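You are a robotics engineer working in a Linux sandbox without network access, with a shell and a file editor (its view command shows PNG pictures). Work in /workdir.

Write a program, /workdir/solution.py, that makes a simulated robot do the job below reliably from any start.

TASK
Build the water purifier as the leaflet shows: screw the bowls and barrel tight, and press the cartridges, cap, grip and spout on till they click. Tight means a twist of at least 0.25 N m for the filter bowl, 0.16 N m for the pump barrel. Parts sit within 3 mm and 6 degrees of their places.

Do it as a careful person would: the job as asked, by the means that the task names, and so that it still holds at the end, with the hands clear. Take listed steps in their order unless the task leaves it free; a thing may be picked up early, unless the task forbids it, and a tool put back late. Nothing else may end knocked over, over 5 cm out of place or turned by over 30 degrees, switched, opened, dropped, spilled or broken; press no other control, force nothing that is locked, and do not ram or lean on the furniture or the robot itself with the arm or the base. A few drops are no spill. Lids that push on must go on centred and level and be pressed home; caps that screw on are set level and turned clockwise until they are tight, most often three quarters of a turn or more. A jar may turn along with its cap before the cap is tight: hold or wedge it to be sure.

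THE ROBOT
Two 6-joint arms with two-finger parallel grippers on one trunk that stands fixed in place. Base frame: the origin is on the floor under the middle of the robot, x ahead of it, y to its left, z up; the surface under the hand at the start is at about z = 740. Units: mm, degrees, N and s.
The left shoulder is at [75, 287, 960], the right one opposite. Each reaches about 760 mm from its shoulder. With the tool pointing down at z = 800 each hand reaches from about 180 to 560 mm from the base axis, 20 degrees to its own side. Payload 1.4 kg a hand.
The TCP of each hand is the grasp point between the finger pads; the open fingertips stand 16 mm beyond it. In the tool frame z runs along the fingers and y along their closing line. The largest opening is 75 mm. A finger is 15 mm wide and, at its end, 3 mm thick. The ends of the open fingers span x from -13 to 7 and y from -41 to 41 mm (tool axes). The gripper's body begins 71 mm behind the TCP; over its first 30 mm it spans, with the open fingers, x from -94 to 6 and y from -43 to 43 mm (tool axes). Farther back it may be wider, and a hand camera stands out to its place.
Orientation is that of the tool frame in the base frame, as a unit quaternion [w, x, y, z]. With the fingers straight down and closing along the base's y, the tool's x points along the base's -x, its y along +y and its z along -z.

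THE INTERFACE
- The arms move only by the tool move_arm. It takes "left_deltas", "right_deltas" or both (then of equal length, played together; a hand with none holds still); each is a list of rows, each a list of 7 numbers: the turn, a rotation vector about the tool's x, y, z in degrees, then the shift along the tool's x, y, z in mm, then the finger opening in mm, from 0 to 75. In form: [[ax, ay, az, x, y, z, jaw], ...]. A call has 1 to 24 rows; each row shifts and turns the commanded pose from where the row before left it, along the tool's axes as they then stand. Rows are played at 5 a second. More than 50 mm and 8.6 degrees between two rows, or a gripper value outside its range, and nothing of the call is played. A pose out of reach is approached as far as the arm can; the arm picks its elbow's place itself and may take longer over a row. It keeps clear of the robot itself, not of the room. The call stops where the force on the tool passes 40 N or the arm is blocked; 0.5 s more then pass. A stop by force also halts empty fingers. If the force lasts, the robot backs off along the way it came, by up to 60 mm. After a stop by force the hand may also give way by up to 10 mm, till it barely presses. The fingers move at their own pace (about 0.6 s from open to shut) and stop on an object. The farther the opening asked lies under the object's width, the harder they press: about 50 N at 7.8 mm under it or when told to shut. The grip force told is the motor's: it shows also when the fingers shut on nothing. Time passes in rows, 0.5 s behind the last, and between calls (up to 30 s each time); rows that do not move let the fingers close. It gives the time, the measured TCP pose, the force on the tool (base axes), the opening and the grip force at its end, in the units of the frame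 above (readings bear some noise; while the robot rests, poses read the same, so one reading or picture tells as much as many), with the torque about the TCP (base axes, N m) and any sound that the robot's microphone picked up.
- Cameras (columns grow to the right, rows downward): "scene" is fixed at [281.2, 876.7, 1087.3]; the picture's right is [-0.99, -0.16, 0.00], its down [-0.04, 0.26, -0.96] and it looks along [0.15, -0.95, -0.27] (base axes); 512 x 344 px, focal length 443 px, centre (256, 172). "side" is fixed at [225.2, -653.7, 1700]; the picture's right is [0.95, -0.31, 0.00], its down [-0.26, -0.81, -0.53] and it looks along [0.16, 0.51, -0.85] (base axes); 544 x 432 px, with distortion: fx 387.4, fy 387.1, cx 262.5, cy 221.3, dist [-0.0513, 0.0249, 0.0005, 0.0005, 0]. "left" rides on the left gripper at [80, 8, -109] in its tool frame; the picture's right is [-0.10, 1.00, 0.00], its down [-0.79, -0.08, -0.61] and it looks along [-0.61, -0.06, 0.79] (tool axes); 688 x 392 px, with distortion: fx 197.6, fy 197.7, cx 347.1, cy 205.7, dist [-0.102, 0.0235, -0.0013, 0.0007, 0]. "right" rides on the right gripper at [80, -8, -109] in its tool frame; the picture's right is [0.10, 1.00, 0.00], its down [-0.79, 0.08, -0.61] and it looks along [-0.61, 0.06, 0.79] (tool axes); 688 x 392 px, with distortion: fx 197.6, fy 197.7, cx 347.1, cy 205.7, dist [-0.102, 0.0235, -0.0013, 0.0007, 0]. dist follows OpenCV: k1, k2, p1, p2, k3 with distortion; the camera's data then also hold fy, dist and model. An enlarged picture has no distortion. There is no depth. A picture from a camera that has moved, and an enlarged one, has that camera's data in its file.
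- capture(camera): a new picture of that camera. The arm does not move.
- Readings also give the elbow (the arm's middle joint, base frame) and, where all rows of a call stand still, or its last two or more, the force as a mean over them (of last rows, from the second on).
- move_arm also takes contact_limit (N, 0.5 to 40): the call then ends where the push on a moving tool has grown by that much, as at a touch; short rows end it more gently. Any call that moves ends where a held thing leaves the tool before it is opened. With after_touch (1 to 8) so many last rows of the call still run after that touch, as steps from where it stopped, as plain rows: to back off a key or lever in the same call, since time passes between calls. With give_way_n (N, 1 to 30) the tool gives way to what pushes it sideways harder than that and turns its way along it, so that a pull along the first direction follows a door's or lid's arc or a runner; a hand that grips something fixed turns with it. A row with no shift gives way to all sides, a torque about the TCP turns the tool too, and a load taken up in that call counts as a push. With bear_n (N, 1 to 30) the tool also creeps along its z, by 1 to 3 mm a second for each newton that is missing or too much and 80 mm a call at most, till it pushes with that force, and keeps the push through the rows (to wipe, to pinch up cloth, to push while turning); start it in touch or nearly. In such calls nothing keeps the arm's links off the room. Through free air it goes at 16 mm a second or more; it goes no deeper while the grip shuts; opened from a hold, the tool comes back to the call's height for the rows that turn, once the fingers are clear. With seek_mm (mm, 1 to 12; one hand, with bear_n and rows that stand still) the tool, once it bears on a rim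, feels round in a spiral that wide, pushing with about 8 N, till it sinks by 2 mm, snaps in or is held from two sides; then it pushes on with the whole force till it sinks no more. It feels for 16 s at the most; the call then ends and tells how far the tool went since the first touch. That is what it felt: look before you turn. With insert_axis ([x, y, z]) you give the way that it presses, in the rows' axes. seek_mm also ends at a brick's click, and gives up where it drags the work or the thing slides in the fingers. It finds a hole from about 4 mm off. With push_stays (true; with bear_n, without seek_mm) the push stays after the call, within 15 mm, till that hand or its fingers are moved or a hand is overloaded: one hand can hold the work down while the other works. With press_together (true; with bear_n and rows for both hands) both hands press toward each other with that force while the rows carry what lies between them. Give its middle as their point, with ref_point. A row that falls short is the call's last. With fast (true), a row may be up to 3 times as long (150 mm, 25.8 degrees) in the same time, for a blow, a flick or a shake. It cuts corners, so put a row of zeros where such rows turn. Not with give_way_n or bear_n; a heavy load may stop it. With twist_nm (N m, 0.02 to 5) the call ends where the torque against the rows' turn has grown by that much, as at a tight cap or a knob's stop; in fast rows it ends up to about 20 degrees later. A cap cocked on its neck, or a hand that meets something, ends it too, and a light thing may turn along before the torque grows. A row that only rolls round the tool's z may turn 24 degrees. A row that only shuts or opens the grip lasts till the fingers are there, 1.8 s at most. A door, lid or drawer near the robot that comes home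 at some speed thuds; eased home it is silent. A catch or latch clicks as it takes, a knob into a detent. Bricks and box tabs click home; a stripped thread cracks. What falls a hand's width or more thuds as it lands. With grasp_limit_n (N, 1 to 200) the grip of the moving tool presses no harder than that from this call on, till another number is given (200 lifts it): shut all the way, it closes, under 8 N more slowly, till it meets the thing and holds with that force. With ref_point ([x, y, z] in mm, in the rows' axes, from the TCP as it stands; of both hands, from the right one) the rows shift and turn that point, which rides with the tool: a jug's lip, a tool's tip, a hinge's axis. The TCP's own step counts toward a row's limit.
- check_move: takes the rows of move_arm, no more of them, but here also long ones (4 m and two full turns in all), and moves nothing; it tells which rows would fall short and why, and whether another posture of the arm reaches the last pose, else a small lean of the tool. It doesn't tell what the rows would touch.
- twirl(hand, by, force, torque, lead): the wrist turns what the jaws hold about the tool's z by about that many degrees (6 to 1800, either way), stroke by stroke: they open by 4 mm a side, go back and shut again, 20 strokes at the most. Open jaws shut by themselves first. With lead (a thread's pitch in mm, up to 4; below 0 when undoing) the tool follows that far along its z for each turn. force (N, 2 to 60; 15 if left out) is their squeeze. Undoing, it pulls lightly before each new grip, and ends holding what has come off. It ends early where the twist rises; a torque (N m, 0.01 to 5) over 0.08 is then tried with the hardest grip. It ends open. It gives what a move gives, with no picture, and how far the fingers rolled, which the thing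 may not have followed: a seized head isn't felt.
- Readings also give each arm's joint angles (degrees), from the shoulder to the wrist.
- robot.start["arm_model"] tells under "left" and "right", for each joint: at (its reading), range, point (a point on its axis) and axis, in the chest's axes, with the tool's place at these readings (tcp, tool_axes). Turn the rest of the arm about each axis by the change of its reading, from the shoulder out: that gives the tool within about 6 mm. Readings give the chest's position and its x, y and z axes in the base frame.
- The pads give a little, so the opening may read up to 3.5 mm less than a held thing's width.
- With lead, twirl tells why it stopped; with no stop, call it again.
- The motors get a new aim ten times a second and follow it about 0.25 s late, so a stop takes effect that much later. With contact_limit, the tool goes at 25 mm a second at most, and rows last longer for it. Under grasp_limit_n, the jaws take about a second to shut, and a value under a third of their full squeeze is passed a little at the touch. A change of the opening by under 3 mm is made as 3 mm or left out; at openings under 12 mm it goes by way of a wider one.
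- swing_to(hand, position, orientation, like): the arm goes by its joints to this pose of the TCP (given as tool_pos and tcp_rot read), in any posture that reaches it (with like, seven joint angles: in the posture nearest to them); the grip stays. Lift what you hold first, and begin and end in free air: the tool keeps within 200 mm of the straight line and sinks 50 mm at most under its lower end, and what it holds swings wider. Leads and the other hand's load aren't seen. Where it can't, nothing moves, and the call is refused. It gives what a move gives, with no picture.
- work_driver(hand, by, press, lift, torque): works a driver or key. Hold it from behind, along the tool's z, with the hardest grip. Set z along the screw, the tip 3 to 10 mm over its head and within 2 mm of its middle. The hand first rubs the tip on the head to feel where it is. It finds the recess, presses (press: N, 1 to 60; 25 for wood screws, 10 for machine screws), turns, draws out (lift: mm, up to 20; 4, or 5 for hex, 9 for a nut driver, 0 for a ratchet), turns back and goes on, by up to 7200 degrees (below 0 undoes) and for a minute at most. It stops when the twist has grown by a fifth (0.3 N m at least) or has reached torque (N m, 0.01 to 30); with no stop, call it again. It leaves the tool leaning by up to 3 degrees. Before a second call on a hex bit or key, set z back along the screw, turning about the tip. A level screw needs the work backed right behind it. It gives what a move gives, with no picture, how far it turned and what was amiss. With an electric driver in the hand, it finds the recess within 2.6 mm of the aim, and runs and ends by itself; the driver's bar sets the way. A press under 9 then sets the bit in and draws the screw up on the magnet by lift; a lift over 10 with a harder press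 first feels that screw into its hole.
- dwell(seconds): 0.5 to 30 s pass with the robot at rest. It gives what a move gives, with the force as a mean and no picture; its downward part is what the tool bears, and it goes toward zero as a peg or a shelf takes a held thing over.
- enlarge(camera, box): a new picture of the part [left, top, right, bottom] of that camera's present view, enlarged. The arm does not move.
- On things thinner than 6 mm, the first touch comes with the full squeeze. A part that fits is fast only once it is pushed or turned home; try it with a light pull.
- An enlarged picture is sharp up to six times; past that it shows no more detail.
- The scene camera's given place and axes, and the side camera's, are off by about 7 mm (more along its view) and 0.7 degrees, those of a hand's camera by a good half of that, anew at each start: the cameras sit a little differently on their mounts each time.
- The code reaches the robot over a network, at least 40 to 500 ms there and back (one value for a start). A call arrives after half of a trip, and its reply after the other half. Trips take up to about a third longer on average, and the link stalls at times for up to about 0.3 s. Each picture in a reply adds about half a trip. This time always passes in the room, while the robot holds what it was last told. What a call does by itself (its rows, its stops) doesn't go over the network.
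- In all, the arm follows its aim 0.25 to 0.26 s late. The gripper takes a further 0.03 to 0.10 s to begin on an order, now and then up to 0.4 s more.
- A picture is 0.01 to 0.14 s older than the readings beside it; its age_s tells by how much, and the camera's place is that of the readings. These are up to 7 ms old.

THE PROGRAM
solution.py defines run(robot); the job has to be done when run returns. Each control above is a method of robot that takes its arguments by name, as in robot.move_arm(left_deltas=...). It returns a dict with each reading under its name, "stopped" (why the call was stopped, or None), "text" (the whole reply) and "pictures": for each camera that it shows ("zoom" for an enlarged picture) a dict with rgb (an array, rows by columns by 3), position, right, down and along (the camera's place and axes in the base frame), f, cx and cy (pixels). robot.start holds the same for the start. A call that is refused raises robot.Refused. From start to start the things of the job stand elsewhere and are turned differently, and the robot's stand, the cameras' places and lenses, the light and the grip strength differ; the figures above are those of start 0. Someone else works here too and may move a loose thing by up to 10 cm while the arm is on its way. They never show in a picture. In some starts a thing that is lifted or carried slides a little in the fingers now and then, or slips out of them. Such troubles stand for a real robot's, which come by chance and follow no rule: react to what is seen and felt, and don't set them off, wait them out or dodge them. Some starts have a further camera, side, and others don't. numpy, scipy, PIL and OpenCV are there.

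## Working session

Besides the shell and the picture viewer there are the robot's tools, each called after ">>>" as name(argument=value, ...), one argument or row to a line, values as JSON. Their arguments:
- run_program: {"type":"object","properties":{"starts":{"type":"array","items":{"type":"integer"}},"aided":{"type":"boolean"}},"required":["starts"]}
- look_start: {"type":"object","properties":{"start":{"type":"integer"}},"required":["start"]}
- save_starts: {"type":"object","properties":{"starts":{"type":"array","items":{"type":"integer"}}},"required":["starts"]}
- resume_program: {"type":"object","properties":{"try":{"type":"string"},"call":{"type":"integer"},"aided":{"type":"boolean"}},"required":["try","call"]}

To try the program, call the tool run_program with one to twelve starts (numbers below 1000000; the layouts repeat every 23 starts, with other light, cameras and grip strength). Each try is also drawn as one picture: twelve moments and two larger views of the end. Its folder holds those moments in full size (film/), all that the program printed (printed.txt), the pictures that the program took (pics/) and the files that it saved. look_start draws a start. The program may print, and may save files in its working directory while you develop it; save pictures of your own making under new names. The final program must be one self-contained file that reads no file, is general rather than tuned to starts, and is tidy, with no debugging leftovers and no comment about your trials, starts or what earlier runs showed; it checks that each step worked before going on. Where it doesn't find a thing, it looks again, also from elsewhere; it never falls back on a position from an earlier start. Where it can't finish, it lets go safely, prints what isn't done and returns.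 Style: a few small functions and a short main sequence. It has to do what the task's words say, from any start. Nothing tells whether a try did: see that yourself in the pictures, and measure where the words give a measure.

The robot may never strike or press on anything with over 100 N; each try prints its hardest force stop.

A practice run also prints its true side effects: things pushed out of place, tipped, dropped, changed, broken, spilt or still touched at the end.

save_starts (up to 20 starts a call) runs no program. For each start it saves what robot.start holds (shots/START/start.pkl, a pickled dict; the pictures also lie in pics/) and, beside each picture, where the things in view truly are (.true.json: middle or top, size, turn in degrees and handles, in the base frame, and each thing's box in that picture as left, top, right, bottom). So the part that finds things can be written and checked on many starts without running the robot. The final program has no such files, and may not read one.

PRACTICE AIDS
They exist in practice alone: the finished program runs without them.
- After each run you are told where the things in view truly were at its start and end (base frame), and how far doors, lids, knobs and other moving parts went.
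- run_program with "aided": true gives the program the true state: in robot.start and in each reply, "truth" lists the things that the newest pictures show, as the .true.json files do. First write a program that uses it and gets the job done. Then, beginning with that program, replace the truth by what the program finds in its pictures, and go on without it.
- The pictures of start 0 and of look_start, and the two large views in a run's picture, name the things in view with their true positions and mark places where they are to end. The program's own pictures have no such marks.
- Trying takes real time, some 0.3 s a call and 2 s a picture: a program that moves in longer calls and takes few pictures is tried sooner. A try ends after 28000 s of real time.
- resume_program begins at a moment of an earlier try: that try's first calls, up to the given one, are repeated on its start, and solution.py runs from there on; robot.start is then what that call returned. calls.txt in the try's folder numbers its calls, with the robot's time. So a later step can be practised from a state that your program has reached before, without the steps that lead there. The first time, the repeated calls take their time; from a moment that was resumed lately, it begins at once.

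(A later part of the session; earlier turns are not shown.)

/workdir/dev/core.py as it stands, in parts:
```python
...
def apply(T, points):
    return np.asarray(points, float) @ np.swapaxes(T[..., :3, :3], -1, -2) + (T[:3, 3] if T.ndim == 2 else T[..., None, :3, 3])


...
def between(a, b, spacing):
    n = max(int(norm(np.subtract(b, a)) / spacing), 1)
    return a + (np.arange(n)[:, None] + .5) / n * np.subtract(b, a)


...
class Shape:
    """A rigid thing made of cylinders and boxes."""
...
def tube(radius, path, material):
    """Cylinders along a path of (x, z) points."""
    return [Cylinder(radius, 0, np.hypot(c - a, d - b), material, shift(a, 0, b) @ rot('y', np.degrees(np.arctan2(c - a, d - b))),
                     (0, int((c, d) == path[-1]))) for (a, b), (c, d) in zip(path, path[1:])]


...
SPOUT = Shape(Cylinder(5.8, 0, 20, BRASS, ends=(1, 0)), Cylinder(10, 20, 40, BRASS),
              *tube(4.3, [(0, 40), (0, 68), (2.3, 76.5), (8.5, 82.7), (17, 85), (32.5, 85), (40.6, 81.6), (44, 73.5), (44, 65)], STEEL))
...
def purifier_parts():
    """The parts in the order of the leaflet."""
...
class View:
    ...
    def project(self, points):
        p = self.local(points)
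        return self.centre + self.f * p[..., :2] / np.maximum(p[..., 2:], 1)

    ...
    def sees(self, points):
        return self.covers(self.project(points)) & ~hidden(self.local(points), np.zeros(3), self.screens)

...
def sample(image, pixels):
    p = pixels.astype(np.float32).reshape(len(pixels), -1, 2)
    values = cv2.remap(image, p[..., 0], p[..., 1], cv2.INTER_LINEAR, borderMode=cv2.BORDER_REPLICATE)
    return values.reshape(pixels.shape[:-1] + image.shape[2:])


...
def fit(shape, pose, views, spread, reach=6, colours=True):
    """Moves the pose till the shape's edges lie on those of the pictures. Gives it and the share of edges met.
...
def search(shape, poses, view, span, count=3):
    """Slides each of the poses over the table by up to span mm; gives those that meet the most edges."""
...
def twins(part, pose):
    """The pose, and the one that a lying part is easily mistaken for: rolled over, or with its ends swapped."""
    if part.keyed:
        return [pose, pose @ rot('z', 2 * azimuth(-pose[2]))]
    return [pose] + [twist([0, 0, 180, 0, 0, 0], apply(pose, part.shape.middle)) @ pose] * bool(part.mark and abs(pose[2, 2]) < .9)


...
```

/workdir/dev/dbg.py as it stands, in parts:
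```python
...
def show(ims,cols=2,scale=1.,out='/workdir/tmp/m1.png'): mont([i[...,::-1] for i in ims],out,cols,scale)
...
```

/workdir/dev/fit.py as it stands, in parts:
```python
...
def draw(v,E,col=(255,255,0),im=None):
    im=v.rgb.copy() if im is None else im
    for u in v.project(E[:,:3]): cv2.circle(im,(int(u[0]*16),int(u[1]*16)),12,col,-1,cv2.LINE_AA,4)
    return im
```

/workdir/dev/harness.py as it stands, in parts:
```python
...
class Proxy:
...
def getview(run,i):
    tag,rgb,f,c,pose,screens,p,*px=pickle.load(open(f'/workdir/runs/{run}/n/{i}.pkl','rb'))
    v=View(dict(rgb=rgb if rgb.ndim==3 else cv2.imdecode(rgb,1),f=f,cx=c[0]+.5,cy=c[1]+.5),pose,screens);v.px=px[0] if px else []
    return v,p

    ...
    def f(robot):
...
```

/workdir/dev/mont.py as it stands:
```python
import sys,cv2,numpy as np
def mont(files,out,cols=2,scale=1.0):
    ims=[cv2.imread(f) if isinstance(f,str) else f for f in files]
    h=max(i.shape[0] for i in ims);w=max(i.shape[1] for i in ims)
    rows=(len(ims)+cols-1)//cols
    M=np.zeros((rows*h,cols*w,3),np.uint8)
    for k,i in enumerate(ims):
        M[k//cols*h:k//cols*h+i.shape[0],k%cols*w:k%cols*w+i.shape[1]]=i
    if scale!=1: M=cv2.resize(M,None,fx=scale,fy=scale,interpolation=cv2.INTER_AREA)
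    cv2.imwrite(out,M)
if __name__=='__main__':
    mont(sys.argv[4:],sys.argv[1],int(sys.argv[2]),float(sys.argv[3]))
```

```bash
cd /workdir; cat src/k_main.py dev/harness.py dev/final.py dev/devsol.sh dev/lg.sh
```

```text
# ---------------------------------------------------------------- the job

def get_ready(bench):
    """Calibrates both arms on the base and finds all parts and their stands."""
    for arm in bench.arms:
        swing(arm, parking(arm))
    for arm in bench.arms:
        arm.stand = bench.arms[0].stand
        calibrate(arm)
    survey(bench)
    a, b, piston = (part.middle * [1, 1, 0] for part in bench.parts if part.name in ('seal', 'piston'))
    bench.fixtures += [(RACK, shift(*(a + b) / 2) @ rot('z', azimuth(a - b) - 90)), (HOLDERS, shift(*piston))]


def place(bench, part):
    """Sets the part loosely on its place; gives the arm that did."""
    arm, seat = bring(bench, part)
    if part.name == 'seal':
        lay_seal(bench, arm, seat)
    else:
        for height, tolerance in part.mouths:
            enter(bench, arm, seat, height, tolerance)
        part.placed = True
        if part.torque and arm.slid:
            raise Failed(f'the {part.name} has slid in the fingers')
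    return arm


def turn_left(part):
    """How far a placed part has still to be turned."""
    return azimuth((inv(part.pose) @ part.seat)[:3, 0]) if part.keyed else -80 if part.torque else 0


def take_placed(bench, part):
    """Grips anew a part that stands loosely on its place; gives the arm that did."""
    if part.name == 'seal':
        return min(bench.arms, key=lambda arm: norm(arm.pose - part.seat))
    grasp = turning_grasp(bench, part, turn_left(part))
    if not take(bench, part, grasp, see_placed):
        raise Failed(f'the {part.name} has moved')
    return grasp.arm


def fasten(bench, arm, part):
    """Screws or presses a placed part home and lets it go; tells whether a look shows it there."""
    if part.name == 'seal':
        return work_seal_down(bench, arm, part)
    (screw_on if part.torque else swivel if part.keyed else lower_piston if part.name == 'piston' else press_home)(bench, arm)
    let_go(arm, shift(z=0 if part.fast else held_height(arm)) @ held_seat(arm))
    see_placed(bench, arm, part)
    return part.fast and (part.pose - part.seat)[2, 3] < 3


def free_hands(bench):
    """After a mishap: leaves what a hand still holds on its place or on the table."""
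    for arm in (arm for arm in bench.arms if arm.part):
        part = arm.part
        with contextlib.suppress(Failed):
            arm.grip(0)
        if arm.gap < 2:
            part.pose, part.fell, arm.part = arm.pose @ arm.hold, True, None
            part.lose()
            arm.grip(SLACK)
        elif part.placed:
            let_go(arm, held_seat(arm))
        else:
            plan = Plan(bench, part)
            try:
                set_down(bench, arm, plan.next_stop(arm, may_fit=False)[1])
            except Stuck:
                set_down(bench, arm, plan.last_resort(arm))
                part.fell = True
                part.lose()


def find_again(bench, part):
    """Looks for a lost part: on its place if it was last seen over that or isn't on the table, and all over the table."""
    target = apply(part.seat, part.shape.middle)
    for arm in bench.arms * int(norm((part.last_seen - target)[:2]) < 50):
        postures = viewpoints(arm, target, 260, 330)
        part.pose, part.placed = part.seat, True
        travel(bench, arm, arm.pose_at(postures[bench.rng.integers(len(postures))]))
        with contextlib.suppress(Failed):
            return (see_seal if part.name == 'seal' else see_placed)(bench, arm, part)
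    try:
        survey(bench, part.last_seen)
    except Failed:
        part.last_seen = target
        raise


def install(bench, part):
    """Takes one part a step nearer to being fitted; tells whether it is."""
    arm = take_placed(bench, part) if part.placed else place(bench, part)
    part.fitted = fasten(bench, arm, part)
    return part.fitted


def persist(step, bench, part):
    """Repeats a step till it tells that it is done; after a mishap it frees the hands and finds the part anew."""
    for _ in range(10):
        try:
            free_hands(bench)
            if part.pose is None:
                find_again(bench, part)
            if step(bench, part):
                return
        except Failed as failure:
            print(f'Trying again: {failure}.')
            note('RETRY', why=str(failure))
            for arm in bench.arms:
                arm.shunned.append(arm.pose)
    raise Failed(f'the {part.name} could not be fitted')


def run(robot):
    bench = Bench(robot)
    try:
        get_ready(bench)
        for step, part in itertools.product((fetch, install), bench.parts):
            persist(step, bench, part)
        print('The purifier is built.')
    except Failed as failure:
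        print(f'Stopped: {failure}. Not fitted:', ', '.join(part.name for part in bench.parts if not part.fitted))
    for arm in bench.arms:
        with contextlib.suppress(Failed):
            free_hands(bench)
            travel(bench, arm, arm.pose_at(parking(arm)))
"""dev only: logging, checkpoints"""
from dbg import *
import core,os,traceback
class Proxy:
    def __init__(s,robot,n=0): s.__dict__.update(r=robot,n=n,t=0,last=None,start=robot.start,Refused=robot.Refused,trace=[],verbose=False,truth={})
    def __getattr__(s,k):
        f=getattr(s.r,k)
        def g(**kw):
            s.n+=1;s.last=r=f(**kw);s.t=r.get('time_s',s.t)
            if k!='enlarge':
                x=r['text'];snd=[l for l in x.split('\n') if l.strip() and not l.startswith(('left','right','time_s','chest','stops so far'))]
                if s.verbose: note('TEXT',x=repr(x),keys=list(r))
                if r['stopped'] or snd: note('!',stopped=r['stopped'],sound=snd)
            if r.get('truth'): s.truth={**s.truth,**{(t['name'],i):t for n in {t['name'] for t in r['truth']} for i,t in enumerate(x for x in r['truth'] if x['name']==n)}}
            return r
        return g
P=[None];NP=[0]
def fmt(v):
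    if isinstance(v,(float,np.floating)): return '%.2f'%v
    if isinstance(v,np.ndarray): return '['+' '.join('%.1f'%x for x in v.ravel())+']'
    return str(v)
def note(tag,view=None,shape=None,pose=None,**k):
    pic=''
    if view is not None:
        NP[0]+=1;pic=' #%d'%NP[0];os.makedirs('n',exist_ok=True)
        px=np.zeros((0,2))
        if shape is not None: E=shape.edges(pose,view.pose[:3,3]);px=view.project(E[view.sees(E[:,:3]),:3])
        pickle.dump((tag,cv2.imencode('.jpg',view.rgb,[1,90])[1],view.f,view.centre,view.pose,np.float32(view.screens),pose,np.float32(px)),open('n/%d.pkl'%NP[0],'wb'))
    with open('log.txt','a') as f: f.write('%d %.0fs %s%s %s\n'%(P[0].n,P[0].t,tag,pic,' '.join(a+'='+fmt(b) for a,b in k.items())))
core.note=note
def start(robot):
    P[0]=Proxy(robot);return Bench(P[0])
def save(B,name):
    st=dict(n=P[0].n,arms=[{k:(B.parts.index(v) if k=='part' and v else v) for k,v in a.__dict__.items() if k not in('robot','lens','grasp')} for a in B.arms],
        parts=[(p.pose,p.fitted) for p in B.parts],more=[(p.placed,p.fast,p.last_seen) for p in B.parts],fixtures=[([k for k,v in vars(core).items() if v is s][0],p) for s,p in B.fixtures])
    pickle.dump(st,open(name+'.ck','wb'));note('checkpoint '+name)
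def load(robot,path):
    st=pickle.load(open('/workdir/runs/'+path+'.ck','rb'))
    class R: start=pickle.load(open('/workdir/shots/0/start.pkl','rb'))
    B=Bench(R);P[0]=Proxy(robot or type('R',(),dict(start=None,Refused=None)),st['n'])
    for a,d in zip(B.arms,st['arms']):
        a.__dict__.update(d);a.robot=P[0]
        if a.part is not None: a.part=B.parts[a.part]
    for p,(pose,f) in zip(B.parts,st['parts']): p.pose,p.fitted=pose,f
    for p,m in zip(B.parts,st.get('more',[])): p.placed,p.fast,p.last_seen=m
    B.fixtures=[(getattr(core,k),p) for k,p in st['fixtures']]
    return B
def snap(tag,cam='side'):
    note(tag);P[0].capture(camera=cam)
def guarded(f):
    def run(robot):
        try: f(robot)
        except Exception: note('EXC '+traceback.format_exc()[-700:]);print('EXC',traceback.format_exc()[-200:])
    return run
def getview(run,i):
    tag,rgb,f,c,pose,screens,p,*px=pickle.load(open(f'/workdir/runs/{run}/n/{i}.pkl','rb'))
    v=View(dict(rgb=rgb if rgb.ndim==3 else cv2.imdecode(rgb,1),f=f,cx=c[0]+.5,cy=c[1]+.5),pose,screens);v.px=px[0] if px else []
    return v,p

def held_seat(B,arm):
    p=arm.part;return p.seat@rot('z',azimuth((inv(p.seat)@arm.pose@arm.hold)[:3,0])*(not p.keyed))

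def tell(name):
    for k,t in P[0].truth.items():
        if name in k[0]: note('TRUTH',**{a:b for a,b in t.items() if a!='box'})

NOW=[None];NR=collections.Counter()
_note=note
def note(tag,*a,**k):
    if tag=='way' and k['room']>=15: return
    _note(tag,*a,**k)
    if tag=='RETRY':
        NR[NOW[0]]+=1
        if NR[NOW[0]]>6 or 'not to be found' in k['why'] and NR[NOW[0]]>3: raise RuntimeError('dev: given up')
    if 0:
        T=P[0].truth
        for key,t in T.items():
            if key[0].endswith(NOW[0]) or NOW[0] in('cap','grip') and 'piston' in key[0]: _note('  true',n=key[0],c=t['centre'],yaw=t['yaw'],tilt=t['tilt'],z=t['foot_top_z'])
core.note=note
_persist=core.persist
def persist(step,B,p):
    NOW[0]=p.name
    if step.__name__=='install': note('=== '+p.name)
    _persist(step,B,p)
    if step.__name__=='install': save(B,'done%d'%B.parts.index(p))
core.persist=persist
_ready=core.get_ready
def get_ready(B): _ready(B);save(B,'ready')
core.get_ready=get_ready
def whole(robot):
    P[0]=Proxy(robot);core.run(P[0]);note('END')
def wake(robot,ck,n,side=None,part=None,pic=None):
    B=load(robot,ck);P[0].n=n
    for a in B.arms: a.read(robot.start);a.aim=a.q;a.lead=np.zeros(6);a.jaw=a.gap
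    if pic:
        a=B.arms[side];a.part=B.parts[part];a.part.pose=None;a.hold=a.anchor=getview(ck.split('/')[0],pic)[1];a.jaw=0;a.grasp=Grasp(0,a,0,inv(a.hold),0,0)
    return B

def dropping(chances):
    """practice only: opens the fingers at a random moment of a carry"""
    def f(robot):
        rng=np.random.default_rng(int(os.getcwd().rsplit('start',1)[1]));todo={};_travel=core.travel
        def travel(bench,arm,goal):
            p=arm.part
            if p and todo.setdefault(p,rng.random()<chances.get(p.name.split()[-1],0)) and (norm((goal@arm.hold-p.seat)[:2,3])<20 or rng.random()<.4):
                todo[p]=False;arm.fix=np.eye(4);path=free_way(arm,bench.relief(),goal)
                L=np.r_[0,np.cumsum(norm(np.diff(path,axis=0),axis=1))];arm.follow(path[:1+np.searchsorted(L,rng.uniform(0,1)*L[-1])],30)
                note('DROP',at=apply(arm.pose@arm.hold,p.shape.middle),tilt=angle((arm.pose@arm.hold)[:3,2],Z))
                arm.grip(min(arm.gap+8,75));P[0].dwell(seconds=2);P[0].truth={};P[0].capture(camera='scene')
                for key,t in P[0].truth.items():
                    if key[0].endswith(p.name): _note('FELL',n=key[0],c=np.array(t['centre'])+arm.stand,yaw=t['yaw'],tilt=t['tilt'])
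                arm.grip(0)
            _travel(bench,arm,goal)
        core.travel=travel;whole(robot)
    return guarded(f)
"""writes the self-contained solution.py (note() statements stripped)"""
import ast,glob
src=''.join(open(f).read() for f in sorted(glob.glob('/workdir/src/[a-z]_*.py')))
drop=set()
for n in ast.walk(ast.parse(src)):
    if isinstance(n,ast.Expr) and isinstance(n.value,ast.Call) and getattr(n.value.func,'id','')=='note': drop|=set(range(n.lineno,n.end_lineno+1))
out='\n'.join(l.rstrip() for i,l in enumerate(src.split('\n'),1) if i not in drop).rstrip()+'\n'
compile(out,'solution.py','exec');assert 'note' not in out
open('/workdir/solution.py','w').write(out);print(len(out.split('\n')),'lines')
#!/bin/sh
sh /workdir/dev/build.sh
printf "import sys; sys.path.insert(0,'/workdir/dev')\nfrom harness import *\nrun=guarded(whole)\n" > /workdir/solution.py
#!/bin/sh
# lg.sh RUN from to [exclude regex]
awk -v a=$2 -v b=$3 '$1+0>=a && $1+0<=b' /workdir/runs/$1/log.txt | grep -Ev "^[0-9]+ [0-9]+s (${4:-sight|hold|push|line up|look_again|at grasp|creep})" | cut -c1-${W:-190}
```

```bash
cd /workdir; grep -n "look_again" runs/051_start46/log.txt | tail -22 | cut -c1-150; grep -n "spout" runs/049_start11/log.txt | head; cat dev/pics.py; cat dev/dbg.py | head -50; cat dev/ed.py
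```

```text
3:85 191s look_again #1 score=0.62 mark=1 off=[82.6 -144.1 0.5 33.9 20.7 1.3]
5:87 197s look_again #2 score=0.43 mark=1 off=[-83.0 143.8 -0.8 -32.7 -21.2 2.0]
7:89 203s look_again #3 score=0.29 mark=1 off=[-0.1 0.1 -1.0 0.3 1.3 -0.0]
8:92 206s look_again #4 score=0.29 mark=1 off=[80.2 -145.6 1.1 31.7 15.6 -1.0]
10:94 212s look_again #5 score=0.46 mark=1 off=[-81.2 144.9 -1.4 -32.4 -17.2 0.8]
12:96 215s look_again #6 score=0.49 mark=1 off=[-0.1 -0.0 0.3 0.8 -0.8 -0.1]
13:99 218s look_again #7 score=0.52 mark=1 off=[82.3 -144.2 2.1 32.2 18.6 -1.1]
15:101 222s look_again #8 score=0.44 mark=1 off=[-82.9 143.8 -2.2 -33.0 -14.4 0.1]
17:103 226s look_again #9 score=0.48 mark=1 off=[83.2 -143.6 2.5 33.9 14.6 0.8]
19:105 228s look_again #10 score=0.50 mark=1 off=[-83.5 143.4 -2.7 -34.8 -14.9 -0.0]
21:107 232s look_again #11 score=0.48 mark=1 off=[0.1 -0.0 -2.1 1.8 -3.3 -0.2]
22:110 234s look_again #12 score=0.54 mark=1 off=[80.4 -145.1 2.7 32.1 21.2 -1.2]
24:112 238s look_again #13 score=0.45 mark=1 off=[-82.7 143.6 -2.2 -33.2 -17.5 1.3]
557:863 1857s === spout 
558:863 1857s grasp part=spout cost=25.30 arm=right hold=1 askew=12 gap=40.00 tilt=65.00
606:912 2006s grasp part=spout cost=20.83 arm=right hold=1 askew=0 gap=34.00 tilt=58.00
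635:944 2071s grasp part=spout cost=9.28 arm=right hold=2 askew=0 gap=22.60 tilt=15.00
"""pics.py RUN cols[xscale] 1-6 9 ... -> tmp/m1.png"""
import sys
from harness import *
ids=[i for a in sys.argv[3:] for r in [a.split('-')] for i in range(int(r[0]),int(r[-1])+1)];ims=[]
for i in ids:
    v,_=getview(sys.argv[1],i);im=v.rgb.copy()
    for u in v.px: cv2.circle(im,(int(u[0]*16),int(u[1]*16)),14,(255,255,0),-1,cv2.LINE_AA,4)
    cv2.putText(im,str(i),(4,28),0,1,(0,255,0),2);ims.append(im)
c,_,s=sys.argv[2].partition('x');show(ims,int(c),float(s or min(1,2/int(c))*.85))
from core import *
import pickle,time
from mont import mont
np.set_printoptions(precision=2,suppress=True,linewidth=170)
def pic_pose(p): return frame(Rotation.from_matrix(np.array([p['right'],p['down'],p['along']]).T),p['position'])
def draw(v,shape,pose,col=(255,255,0),im=None):
    im=v.rgb.copy() if im is None else im
    E=shape.edges(pose,v.pose[:3,3]);E=E[v.sees(E[:,:3])]
    for u in v.project(E[:,:3]): cv2.circle(im,(int(u[0]*16),int(u[1]*16)),12,col,-1,cv2.LINE_AA,4)
    return im
def show(ims,cols=2,scale=1.,out='/workdir/tmp/m1.png'): mont([i[...,::-1] for i in ims],out,cols,scale)
def load_arms(d,start=0):
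    class R: start=pickle.load(open('/workdir/shots/0/start.pkl','rb'))
    A={}
    for n,st in d['arms'].items():
        a=Arm(R,n);a.__dict__.update(st);A[n]=a
    return A
def load_views(path):
    d=pickle.load(open(path,'rb'));A=load_arms(d);V=[]
    for tag,n,q,gap,rgb,f,c in d['log']:
        a=A[n];v=View(dict(rgb=rgb,f=f,cx=c[0]+.5,cy=c[1]+.5),a.pose_at(q)@a.mount,hand_solids(gap)[:3]@a.mount);v.tag,v.arm,v.q=tag,a,q;V.append(v)
    return d,A,V
def plane(v,T,x0,x1,y0,y1,s=4,grid=10):
    xs,ys=np.arange(x0,x1,1/s),np.arange(y1,y0,-1/s);G=np.stack(np.meshgrid(xs,ys,[0]),-1)[:,:,0]
    im=sample(v.rgb,v.project(G@T[:3,:3].T+T[:3,3])).copy()
    for x in range(int(np.ceil(x0/grid))*grid,x1,grid):
        for y in range(int(np.ceil(y0/grid))*grid,y1,grid): cv2.circle(im,(int((x-x0)*s),int((y1-y)*s)),3 if x==y==0 else 1,(0,255,0),-1)
    return im

SH={'bowl seal':SEAL,'pump piston':PISTON,'sediment cartridge':cartridge(WHITE),'carbon cartridge':cartridge(BLACK),'filter bowl':BOWL,'pump barrel':BARREL,'barrel cap':CAP,'pump grip':GRIP,'purifier spout':SPOUT}
def true_pose(t,stand):
    S=SH[t['name']];c=np.array(t['centre'])+stand*[1,1,0]-[0,0,740]
    if t['tilt']<45: R=rot('z',t['yaw'])
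    elif 'spout' in t['name']: R=rot('z',t['yaw']+180)@rot('x',-90)@rot('z',173)
    else: R=rot('z',t['yaw'])@rot('y',90)
    return shift(*c)@R@shift(*-S.middle)

def true_bench(s,flip=0):
    import json,glob
    class R: start=pickle.load(open('/workdir/shots/0/start.pkl','rb'))
    B=Bench(R);seen={}
    for f in glob.glob(f'/workdir/shots/{s}/pics/*.true.json'):
        d=json.load(open(f)); d=d if isinstance(d,list) else d.get('things',d)
        for t in d: seen[(t['name'],tuple(t['centre']))]=t
    pis=[t for t in seen.values() if 'piston' in t['name']][0]['centre'];base=np.array([pis[0]-48,pis[1]-240,740.])
    for a in B.arms: a.stand=-base
    for t in seen.values():
        p=[p for p in B.parts if p.pose is None and p.name in(t['name'],t['name'].split()[-1])][0];c=t['centre']-base
        p.pose=shift(*c[:2])@rot('z',0 if t['tilt']<45 else t['yaw']+(-90 if p.keyed else 180*flip))@p.rests[int(p.keyed)]
        if p.name=='piston': B.fixtures+=[(HOLDERS,shift(*c[:2]))]
def sub(f,a,b):
    f='/workdir/src/'+f.removesuffix('.py')+'.py' if not f.startswith('/') else f
    s=open(f).read(); assert s.count(a)==1,(f,a,s.count(a)); open(f,'w').write(s.replace(a,b))
```

```bash
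cd /workdir/dev; python3 pics.py 051_start46 3 1-9
```

```text
(no output)
```

View /workdir/tmp/m1.png

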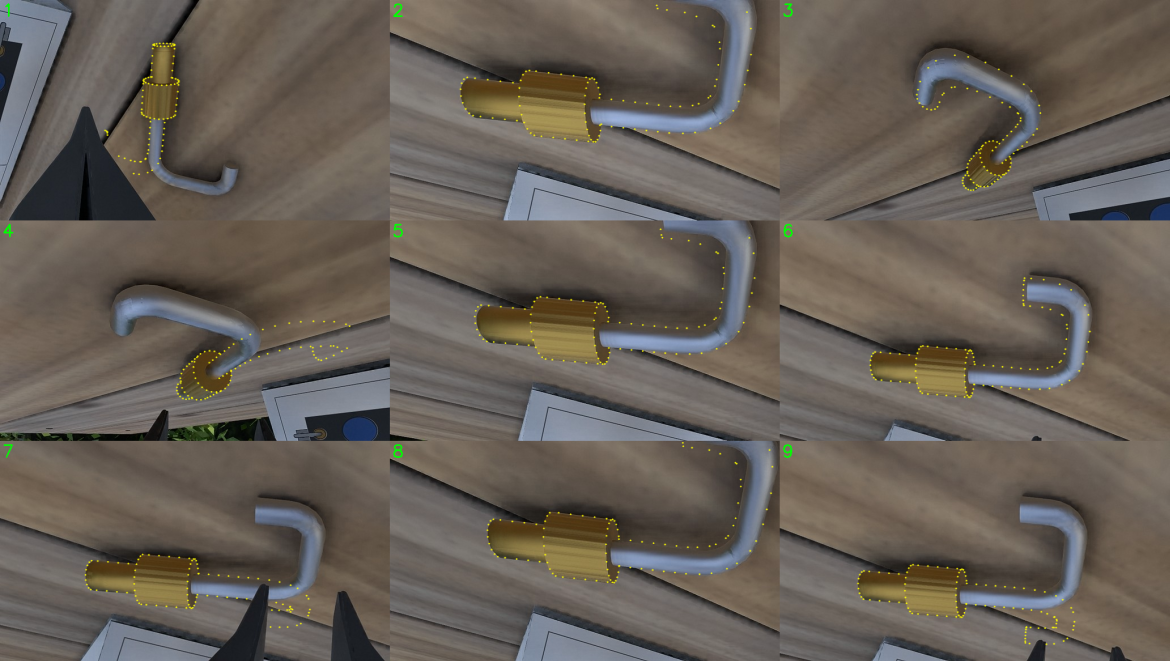

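```bash
cd /workdir/dev; cat > t_hook.py <<'E'
from harness import *
import glob,re
parts=purifier_parts();sp=parts[-1]
def ev(pose,view):
    line=np.vstack([between((17,0,85),(33,0,85),2),between((44,0,66),(44,0,74),2)])
    out=np.vstack([np.tile(Z,(8,1)),np.tile(X,(4,1))])
    P=apply(pose,np.vstack([line,line+11*out,line-11*out]))
    seen=view.sees(P).reshape(3,-1).all(0)
    c=(2*np.log(sample(view.image,view.project(P)))@[-1,0,1]).reshape(3,-1)
    d=c[0]-c[1:].max(0)
    return (np.median(d[seen]) if seen.any() else np.nan),seen.sum()
for run in sorted(glob.glob('/workdir/runs/0[45]*')):
    if not os.path.exists(run+'/log.txt'): continue
    r=os.path.basename(run)
    if r[:3] not in('043','045','047','049','051'): continue
    out=[]
    for l in open(run+'/log.txt'):
        m=re.search(r'look_again #(\d+)',l)
        if m and 'mark=1 ' in l:
            try: v,p=getview(r,m[1])
            except Exception: continue
            if abs(p[2,2])<.2 and abs(p[2,1])>.9 and abs(p[2,3]-10)<5:
                a,b=ev(p,v),ev(twins(sp,p)[1],v)
                q,met=fit(SPOUT,p,[v],[5,5,6,5,5,3],9);q0,met0=fit(SPOUT,p,[v],[.4,.4,6,5,5,1.5],9)
                out.append('%s:%.2f/%.2f(%.0f° %.2f>%.2f)'%(m[1],a[0],b[0],np.degrees(np.arcsin(q[2,2])),met0,met))
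    if out: print(r,' '.join(out[:7]))
E
python3 t_hook.py | cut -c1-250
```

```text
049_start10 210:0.46/-0.02(-0° 0.46>0.45) 211:0.46/-0.02(2° 0.45>0.46) 214:0.60/nan(1° 0.53>0.59) 215:nan/nan(1° 0.63>0.65)
049_start11 185:-0.01/0.50(-0° 0.50>0.51) 186:nan/nan(-0° 0.54>0.52) 213:0.30/nan(-0° 0.57>0.59) 214:nan/nan(0° 0.62>0.64)
049_start23 1:0.44/-0.02(-1° 0.44>0.43) 2:0.51/nan(-0° 0.45>0.50) 205:nan/-0.02(1° 0.55>0.54) 206:nan/nan(1° 0.66>0.56)
049_start3 194:nan/-0.09(1° 0.54>0.54) 195:nan/-0.12(-1° 0.56>0.57)
049_start30 210:0.36/-0.01(-1° 0.58>0.62) 211:nan/nan(-0° 0.63>0.60)
049_start31 216:0.32/-0.01(-1° 0.38>0.47) 217:0.32/-0.01(-1° 0.36>0.49) 220:0.46/-0.04(-1° 0.57>0.58) 221:nan/nan(2° 0.63>0.66)
049_start35 210:0.49/0.01(-0° 0.50>0.50) 211:-0.24/-0.01(-1° 0.53>0.55) 214:0.47/-0.01(0° 0.50>0.56) 215:nan/nan(1° 0.70>0.69)
049_start37 5:0.43/-0.03(-1° 0.32>0.39) 6:0.26/-0.03(-2° 0.38>0.41) 189:-0.10/nan(0° 0.14>0.18) 190:0.48/nan(-1° 0.46>0.46) 191:0.45/-0.01(-1° 0.47>0.48) 194:nan/nan(-1° 0.53>0.56) 195:nan/nan(0° 0.63>0.63)
049_start48 180:0.36/-0.02(-1° 0.44>0.44) 181:0.35/-0.01(0° 0.35>0.34) 184:nan/-0.03(-0° 0.61>0.58) 185:nan/-0.08(1° 0.74>0.72)
049_start5 1:0.55/0.01(-2° 0.46>0.53) 2:0.53/-0.01(-1° 0.46>0.43) 204:0.38/0.00(0° 0.70>0.65) 205:nan/nan(-0° 0.64>0.64)
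051_start46 1:nan/0.46(-0° 0.55>0.52) 2:0.45/-0.02(-0° 0.41>0.40) 3:0.31/-0.03(-2° 0.42>0.51) 4:-0.04/0.28(-0° 0.42>0.41) 5:0.43/-0.03(-1° 0.42>0.43) 6:0.45/-0.02(-0° 0.41>0.45) 7:-0.05/0.49(-1° 0.47>0.45)
051_start47 182:0.16/-0.06(-1° 0.54>0.48) 183:nan/-0.03(-1° 0.43>0.45) 185:nan/nan(1° 0.60>0.59) 186:nan/nan(2° 0.57>0.66)
051_start51 1:-0.00/0.55(-1° 0.43>0.41) 2:-0.01/0.58(-1° 0.40>0.39) 3:-0.02/0.60(-1° 0.34>0.35)
051_start55 1:0.29/nan(0° 0.56>0.52) 2:0.32/nan(-0° 0.55>0.54)
051_start60 5:0.45/-0.02(-1° 0.37>0.41) 6:-0.28/0.01(-0° 0.41>0.35)
```

```bash
cd /workdir/dev; cat > t_hook2.py <<'E'
from harness import *
import glob,re
parts=purifier_parts();sp=parts[-1]
def mk(m): return Shape(*SPOUT.pieces[:2],*tube(4.3, [(0, 40), (0, 68), (2.3, 76.5), (8.5, 82.7), (17, 85), (32.5, 85), (40.6, 81.6), (44, 73.5), (44, 65)], (m,7)))
S=[SPOUT,mk((1.5,0,-1.5)),mk((2,0,-2.2))]
res=[];ims=[]
for run in sorted(glob.glob('/workdir/runs/0[45]*')):
    if not os.path.exists(run+'/log.txt'): continue
    r=os.path.basename(run)
    if r[:3] not in('049','051'): continue
    for l in open(run+'/log.txt'):
        m=re.search(r'look_again #(\d+)',l)
        if m and 'mark=1 ' in l:
            v,p=getview(r,m[1])
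            if abs(p[2,2])<.2 and abs(p[2,1])>.9 and abs(p[2,3]-10)<5:
                f=[[fit(s,t,[v],[.4,.4,6,5,5,1.5],9) for t in twins(sp,p)] for s in S]
                res.append([x[1] for y in f for x in y])
                if r=='051_start46' and m[1] in('2','3','6') or r=='049_start48' and m[1]=='181':
                    ims+=[draw(v,s,y[0][0]) for s,y in zip(S,f)]
res=np.array(res);print(res.mean(0));show(ims,3,.55)
E
python3 t_hook2.py | cut -c1-250
```

```text
[0.5  0.44 0.45 0.41 0.48 0.43]
```

View /workdir/tmp/m1.png

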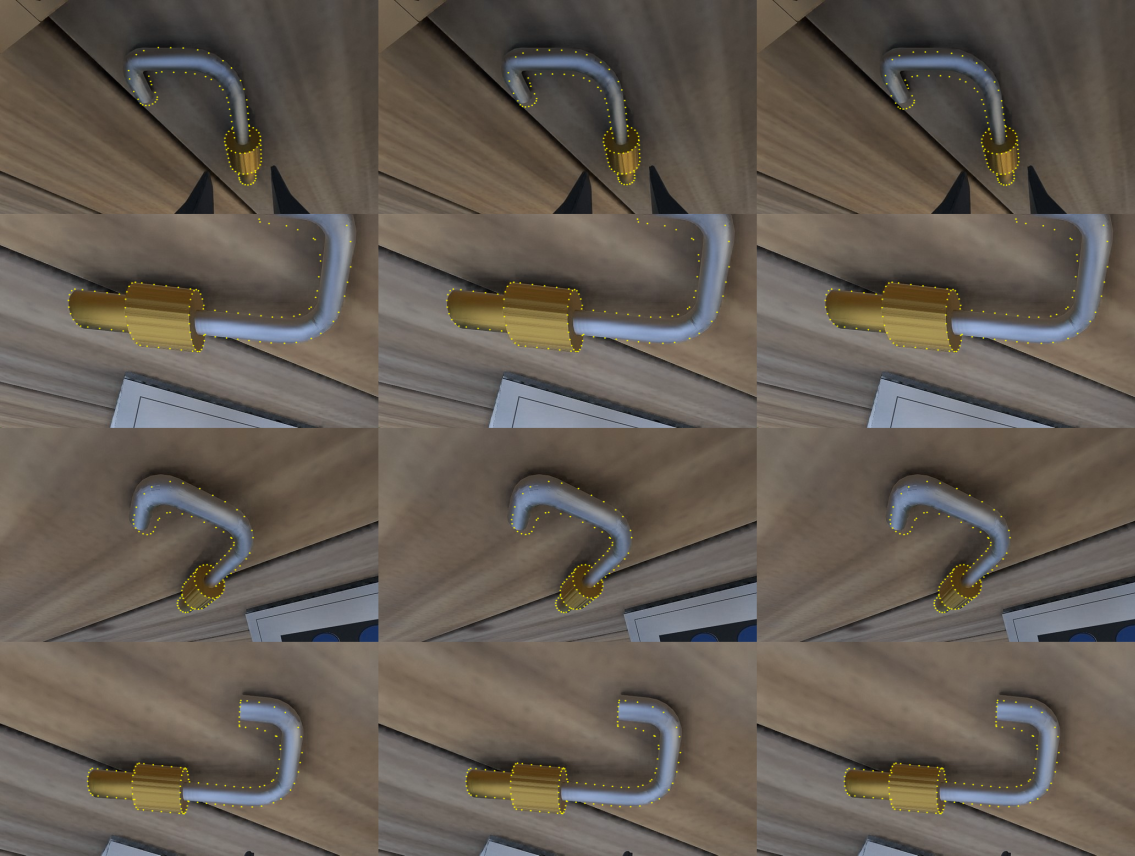

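```bash
cd /workdir; for r in runs/049* runs/051*; do awk -v r=$(basename $r) '/ grasp part=/{p=$4;h=$7;a=$6;t=$10} /at grasp/{if(p=="part=seal")o=$8" "$9" "$10} /gripped/{if(p=="part=seal")print r,a,h,t,o,$4} /RETRY/{if(p=="part=seal")print "   ",$0}' $r/log.txt; done | cut -c1-110; cat dev/seals.py
```

```text
049_start10 arm=right hold=2 tilt=25.00 3.8 0.7 0.9] gap=5.00
049_start10 arm=right hold=2 tilt=25.00 1.1 -0.1 -0.5] gap=5.30
049_start11 arm=right hold=2 tilt=35.00 6.1 1.2 -1.1] gap=5.20
049_start11 arm=right hold=2 tilt=25.00 3.1 1.5 0.4] gap=5.00
049_start13 arm=right hold=3 tilt=25.00 0.1 -0.7 0.9] gap=5.10
049_start13 arm=right hold=2 tilt=35.00 2.7 3.1 0.4] gap=5.40
049_start23 arm=right hold=3 tilt=35.00 5.0 -0.5 -0.7] gap=5.20
049_start23 arm=right hold=3 tilt=35.00 4.5 -1.3 0.4] gap=5.20
049_start3 arm=left hold=2 tilt=35.00 2.2 0.9 2.0] gap=5.80
049_start3 arm=left hold=3 tilt=35.00 2.6 0.3 0.0] gap=4.10
049_start30 arm=right hold=2 tilt=35.00 4.5 1.6 -1.2] gap=4.80
049_start30 arm=right hold=2 tilt=35.00 4.4 1.7 -0.6] gap=5.60
049_start31 arm=right hold=3 tilt=35.00 4.4 -1.5 -0.2] gap=5.20
    184 404s RETRY why=the seal has hooked on the top of its boss
049_start31 arm=right hold=3 tilt=25.00 0.5 0.7 -1.1] gap=4.40
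049_start31 arm=right hold=3 tilt=35.00 2.5 1.2 -0.8] gap=4.40
049_start35 arm=right hold=2 tilt=35.00 1.6 1.8 -0.6] gap=4.90
049_start35 arm=right hold=2 tilt=35.00 3.5 2.4 0.2] gap=5.60
049_start37 arm=right hold=2 tilt=25.00 1.6 0.1 0.6] gap=5.30
049_start37 arm=right hold=3 tilt=35.00 5.4 -0.8 -0.8] gap=5.00
049_start48 arm=right hold=3 tilt=35.00 3.4 -0.1 0.3] gap=5.10
049_start48 arm=right hold=2 tilt=35.00 2.0 -0.8 -0.3] gap=4.30
049_start5 arm=right hold=2 tilt=35.00 1.6 0.6 0.1] gap=5.20
049_start5 arm=right hold=2 tilt=35.00 2.1 0.7 -0.0] gap=4.90
049_start50 arm=left hold=3 tilt=35.00 -4.5 0.3 -3.6] gap=3.60
    156 311s RETRY why=the seal has hooked on the top of its boss
049_start50 arm=left hold=4 tilt=25.00 0.9 -1.6 -1.0] gap=51.60
    164 330s RETRY why=the left arm was stopped: stopped in row 6 (left hand): the held thing left the tool; t
    165 335s RETRY why=the seal slipped out of the fingers
    241 469s RETRY why=not to be found: seal
    316 607s RETRY why=not to be found: seal
    393 742s RETRY why=not to be found: seal
    469 877s RETRY why=not to be found: seal
    545 1014s RETRY why=not to be found: seal
    621 1150s RETRY why=not to be found: seal
    696 1282s RETRY why=not to be found: seal
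    122 276s RETRY why=the seal slipped out of the fingers
051_start47 arm=right hold=2 tilt=35.00 4.7 1.1 -1.1] gap=5.00
051_start47 arm=right hold=2 tilt=35.00 5.3 1.7 -0.0] gap=5.30
051_start49 arm=left hold=2 tilt=35.00 -2.4 -2.0 -3.3] gap=3.80
    124 255s RETRY why=the seal slipped out of the fingers
051_start49 arm=left hold=3 tilt=25.00 5.4 0.9 1.3] gap=17.80
    141 292s RETRY why=the seal slipped out of the fingers
051_start49 arm=left hold=2 tilt=25.00 1.9 -2.0 -1.5] gap=4.60
051_start49 arm=right hold=3 tilt=35.00 2.9 -1.5 -0.9] gap=5.00
    273 485s RETRY why=the seal has hooked on its boss
    282 506s RETRY why=the seal slipped out of the fingers
051_start51 arm=right hold=2 tilt=35.00 4.6 3.0 -0.2] gap=5.10
051_start51 arm=right hold=2 tilt=35.00 -1.1 1.2 0.2] gap=4.30
051_start53 arm=right hold=2 tilt=35.00 3.3 2.1 -0.4] gap=4.60
051_start53 arm=right hold=2 tilt=35.00 4.7 2.3 -0.1] gap=5.00
051_start55 arm=right hold=3 tilt=35.00 6.0 -0.5 -1.0] gap=5.10
051_start55 arm=right hold=3 tilt=35.00 3.5 2.6 -0.6] gap=4.90
051_start56 arm=right hold=2 tilt=25.00 -0.1 1.3 0.2] gap=5.00
051_start56 arm=right hold=2 tilt=25.00 4.3 1.3 0.1] gap=5.00
051_start60 arm=right hold=3 tilt=35.00 4.7 -2.0 -1.1] gap=4.90
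051_start60 arm=right hold=3 tilt=25.00 1.7 0.3 0.8] gap=5.30
051_start71 arm=right hold=3 tilt=35.00 2.5 -0.2 -2.9] gap=4.40
051_start71 arm=right hold=3 tilt=35.00 5.1 -0.1 0.0] gap=5.10
import sys,re,glob,numpy as np
for d in sorted(glob.glob('/workdir/runs/%s_start*'%sys.argv[1])):
    cur=None;out=[]
    for l in open(d+'/log.txt'):
        if '===' in l or 'END' in l:
            if cur: print(d.split('_')[-1],' '.join(out))
            cur='=== seal' in l;out=[];dev=[]
        elif cur:
            if ' push ' in l: dev.append(np.hypot(*map(float,re.search(r'at=\[(.*?)\]',l)[1].split()[3:])))
            if 'RETRY' in l: out.append('R')
            if ' seal #' in l:
                if dev: out.append('<%.1f>'%max(dev[:5]))
                dev=[];out.append('z%s/t%.0f'%(re.search(r'at=\[(.*?)\]',l)[1].split()[-1],float(re.search(r'tilt=(\S+)',l)[1])))
```

```bash
cd /workdir; python3 dev/seals.py 051; python3 dev/seals.py 049; W=170 sh dev/lg.sh 051_start49 240 283 'sight|hold|look_again|line up'
```

```text
start47 R z15.2/t11 <3.8> z2.4/t0
start47 z16.1/t0 <1.4> z2.0/t0
start49 R R z17.4/t4 <2.1> z4.7/t1 <2.7> z1.4/t0
start49 z15.6/t0 <3.4> z8.0/t13 <4.5> z20.6/t11 R R z8.3/t13 z8.5/t13 <3.0> z8.7/t13 <1.4> z2.9/t0
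start51 z16.4/t6 <1.5> z2.4/t0
start51 z15.7/t1 <1.0> z1.8/t0
start53 z15.8/t1 <2.0> z2.0/t0
start53 z16.6/t1 <1.4> z9.8/t13 <2.1> z2.5/t0
start55 z14.1/t12 <2.0> z1.6/t0
start55 z14.2/t11 <1.9> z3.9/t0 <5.2> z2.1/t0
start56 z16.8/t0 <0.9> z10.9/t14 <1.6> z2.6/t1
start56 z17.8/t3 <1.0> z2.2/t0
start60 z14.6/t11 <2.2> z2.5/t0
start60 z17.5/t3 <0.9> z10.2/t15 <1.0> z2.5/t1
start71 z15.5/t7 <1.4> z8.1/t12 <2.6> z6.1/t8 <4.8> z4.1/t4 <1.1> z2.3/t0
start71 z15.9/t12 <1.7> z2.5/t0
start10 z17.5/t0 <1.6> z11.5/t12 <0.7> z2.6/t0
start10 z16.4/t1 <1.5> z2.6/t1
start11 z16.3/t0 <0.8> z10.0/t14 <1.2> z2.8/t1
start11 z15.4/t0 <0.8> z2.6/t0
start13 z14.9/t10 <1.3> z3.3/t0
start13 z17.0/t1 <1.7> z2.4/t1
start23 z17.0/t5 <1.2> z2.2/t0
start23 z16.3/t1 <1.7> z3.7/t1 <3.2> z6.7/t0 <6.8> z2.2/t0
start3 z14.3/t0 <0.9> z2.8/t0
start3 z18.0/t0 <0.6> z9.7/t11 <2.6> z2.6/t0
start30 z16.4/t6 <2.5> z3.8/t0 <5.9> z1.4/t0
start30 z17.2/t0 <1.2> z10.7/t14 <2.2> z3.0/t1
start31 z13.0/t23 R z16.2/t9 <1.6> z8.2/t12 <6.0> z8.2/t12 <6.5> z8.3/t12 <2.3> z2.5/t0
start31 z18.6/t0 <0.8> z11.9/t14 <2.2> z4.2/t0 <2.7> z1.8/t1
start35 z17.4/t0 <1.4> z10.8/t15 <2.4> z2.4/t0
start35 z15.1/t11 <0.7> z2.3/t0
start37 z18.0/t0 <1.8> z11.8/t15 <1.8> z2.1/t1
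start37 z16.3/t6 <1.5> z1.5/t0
start48 z16.0/t0 <1.4> z2.6/t0
start48 z16.6/t0 <1.0> z2.2/t0
start5 z16.9/t6 <1.3> z2.4/t0
start5 z18.2/t1 <0.8> z11.8/t17 <2.8> z12.3/t16 <2.6> z12.3/t16 <3.7> z12.3/t16 <2.4> z2.8/t1
start50 z14.5/t13 <3.3> z13.3/t17 R R R R R R R R R R
240 440s seal #47 met=0.93 at=[0.2 -0.4 15.6] tilt=0.45 az=93.61
246 450s push F=0 left=14.77 at=[0.0 0.2 -0.1 0.0 0.2] read=[-3.7 -3.4 0.8]
247 452s push F=0.00 left=14.63 at=[0.2 0.1 -0.0 0.1 0.6] read=[-3.3 -3.5 1.2]
248 453s push F=3.77 left=14.50 at=[0.2 0.2 -0.1 0.7 1.9] read=[1.1 2.5 7.3]
249 454s push F=7.57 left=13.95 at=[0.3 0.1 0.0 0.4 2.7] read=[1.9 3.5 10.3]
250 455s push F=10.69 left=12.56 at=[0.4 0.3 0.1 -0.5 3.4] read=[-1.7 -2.6 14.1]
251 456s push F=12.46 left=12.54 at=[0.4 0.4 0.3 -0.1 3.2] read=[1.5 2.3 15.2]
252 457s push F=16.43 left=6.34 at=[0.7 0.1 0.2 0.6 2.4] read=[2.7 1.8 14.0]
253 459s push F=10.51 left=2.64 at=[1.5 0.2 -0.9 3.4 2.5] read=[4.7 3.9 10.9]
254 460s push F=8.60 left=1.81 at=[1.4 0.2 -0.9 2.7 2.6] read=[-2.6 -3.4 8.9]
255 461s push F=11.27 left=1.49 at=[1.5 0.3 -0.9 3.0 2.8] read=[0.4 0.1 10.5]
256 462s push F=14.76 left=0.59 at=[1.4 0.4 -0.8 1.8 2.8] read=[-1.1 -2.5 14.0]
257 463s push F=17.31 left=-0.11 at=[1.6 0.6 -0.8 1.7 4.1] read=[0.7 0.5 17.7]
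260 467s seal #51 met=0.93 at=[-0.2 0.0 8.0] tilt=13.00 az=58.02
266 477s push F=0 left=15.87 at=[0.3 0.2 0.1 1.4 0.1] read=[-1.3 -3.7 0.8]
267 478s push F=2.82 left=1.99 at=[0.0 1.8 0.3 -4.0 -2.0] read=[-5.3 -7.0 2.5]
268 480s push F=0.00 left=1.70 at=[-0.1 0.7 -0.3 -0.6 -2.5] read=[-2.2 -2.8 1.2]
269 481s push F=3.53 left=0.37 at=[0.2 0.0 -0.4 1.1 -1.4] read=[0.0 1.0 5.0]
270 482s push F=5.41 left=-0.32 at=[0.4 0.2 -0.6 0.7 -0.8] read=[-3.8 -4.3 7.6]
273 485s seal #55 met=0.57 at=[0.1 0.1 20.6] tilt=10.75 az=7.62
273 485s RETRY why=the seal has hooked on its boss
273 485s grasp part=seal cost=11.69 arm=left hold=2 askew=0 gap=19.40 tilt=25.00
281 504s at grasp off=[-0.1 -0.1 0.1 -1.2 -2.2 0.8] stopped=None
282 506s RETRY why=the seal slipped out of the fingers
```

```bash
cd /workdir/dev; grep -n " seal #" ../runs/051_start49/log.txt | cut -c1-100; python3 pics.py 051_start49 3 51 55-59
```

```text
52:175 349s seal #25 met=0.97 at=[-0.3 0.3 17.4] tilt=3.84 az=153.27
78:203 385s seal #32 met=0.89 at=[-2.0 -1.4 4.7] tilt=0.63 az=-16.32
93:220 405s seal #36 met=0.90 at=[-0.4 0.7 1.4] tilt=0.29 az=-111.76
112:240 440s seal #47 met=0.93 at=[0.2 -0.4 15.6] tilt=0.45 az=93.61
130:260 467s seal #51 met=0.93 at=[-0.2 0.0 8.0] tilt=13.00 az=58.02
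141:273 485s seal #55 met=0.57 at=[0.1 0.1 20.6] tilt=10.75 az=7.62
149:286 511s seal #59 met=0.92 at=[-0.2 0.0 8.3] tilt=13.28 az=57.01
151:287 511s seal #61 met=0.91 at=[-0.4 0.0 8.5] tilt=13.23 az=56.52
166:304 534s seal #65 met=0.92 at=[-0.8 0.5 8.7] tilt=12.91 az=58.26
189:329 564s seal #71 met=0.94 at=[-1.9 0.5 2.9] tilt=0.26 az=-130.30
```

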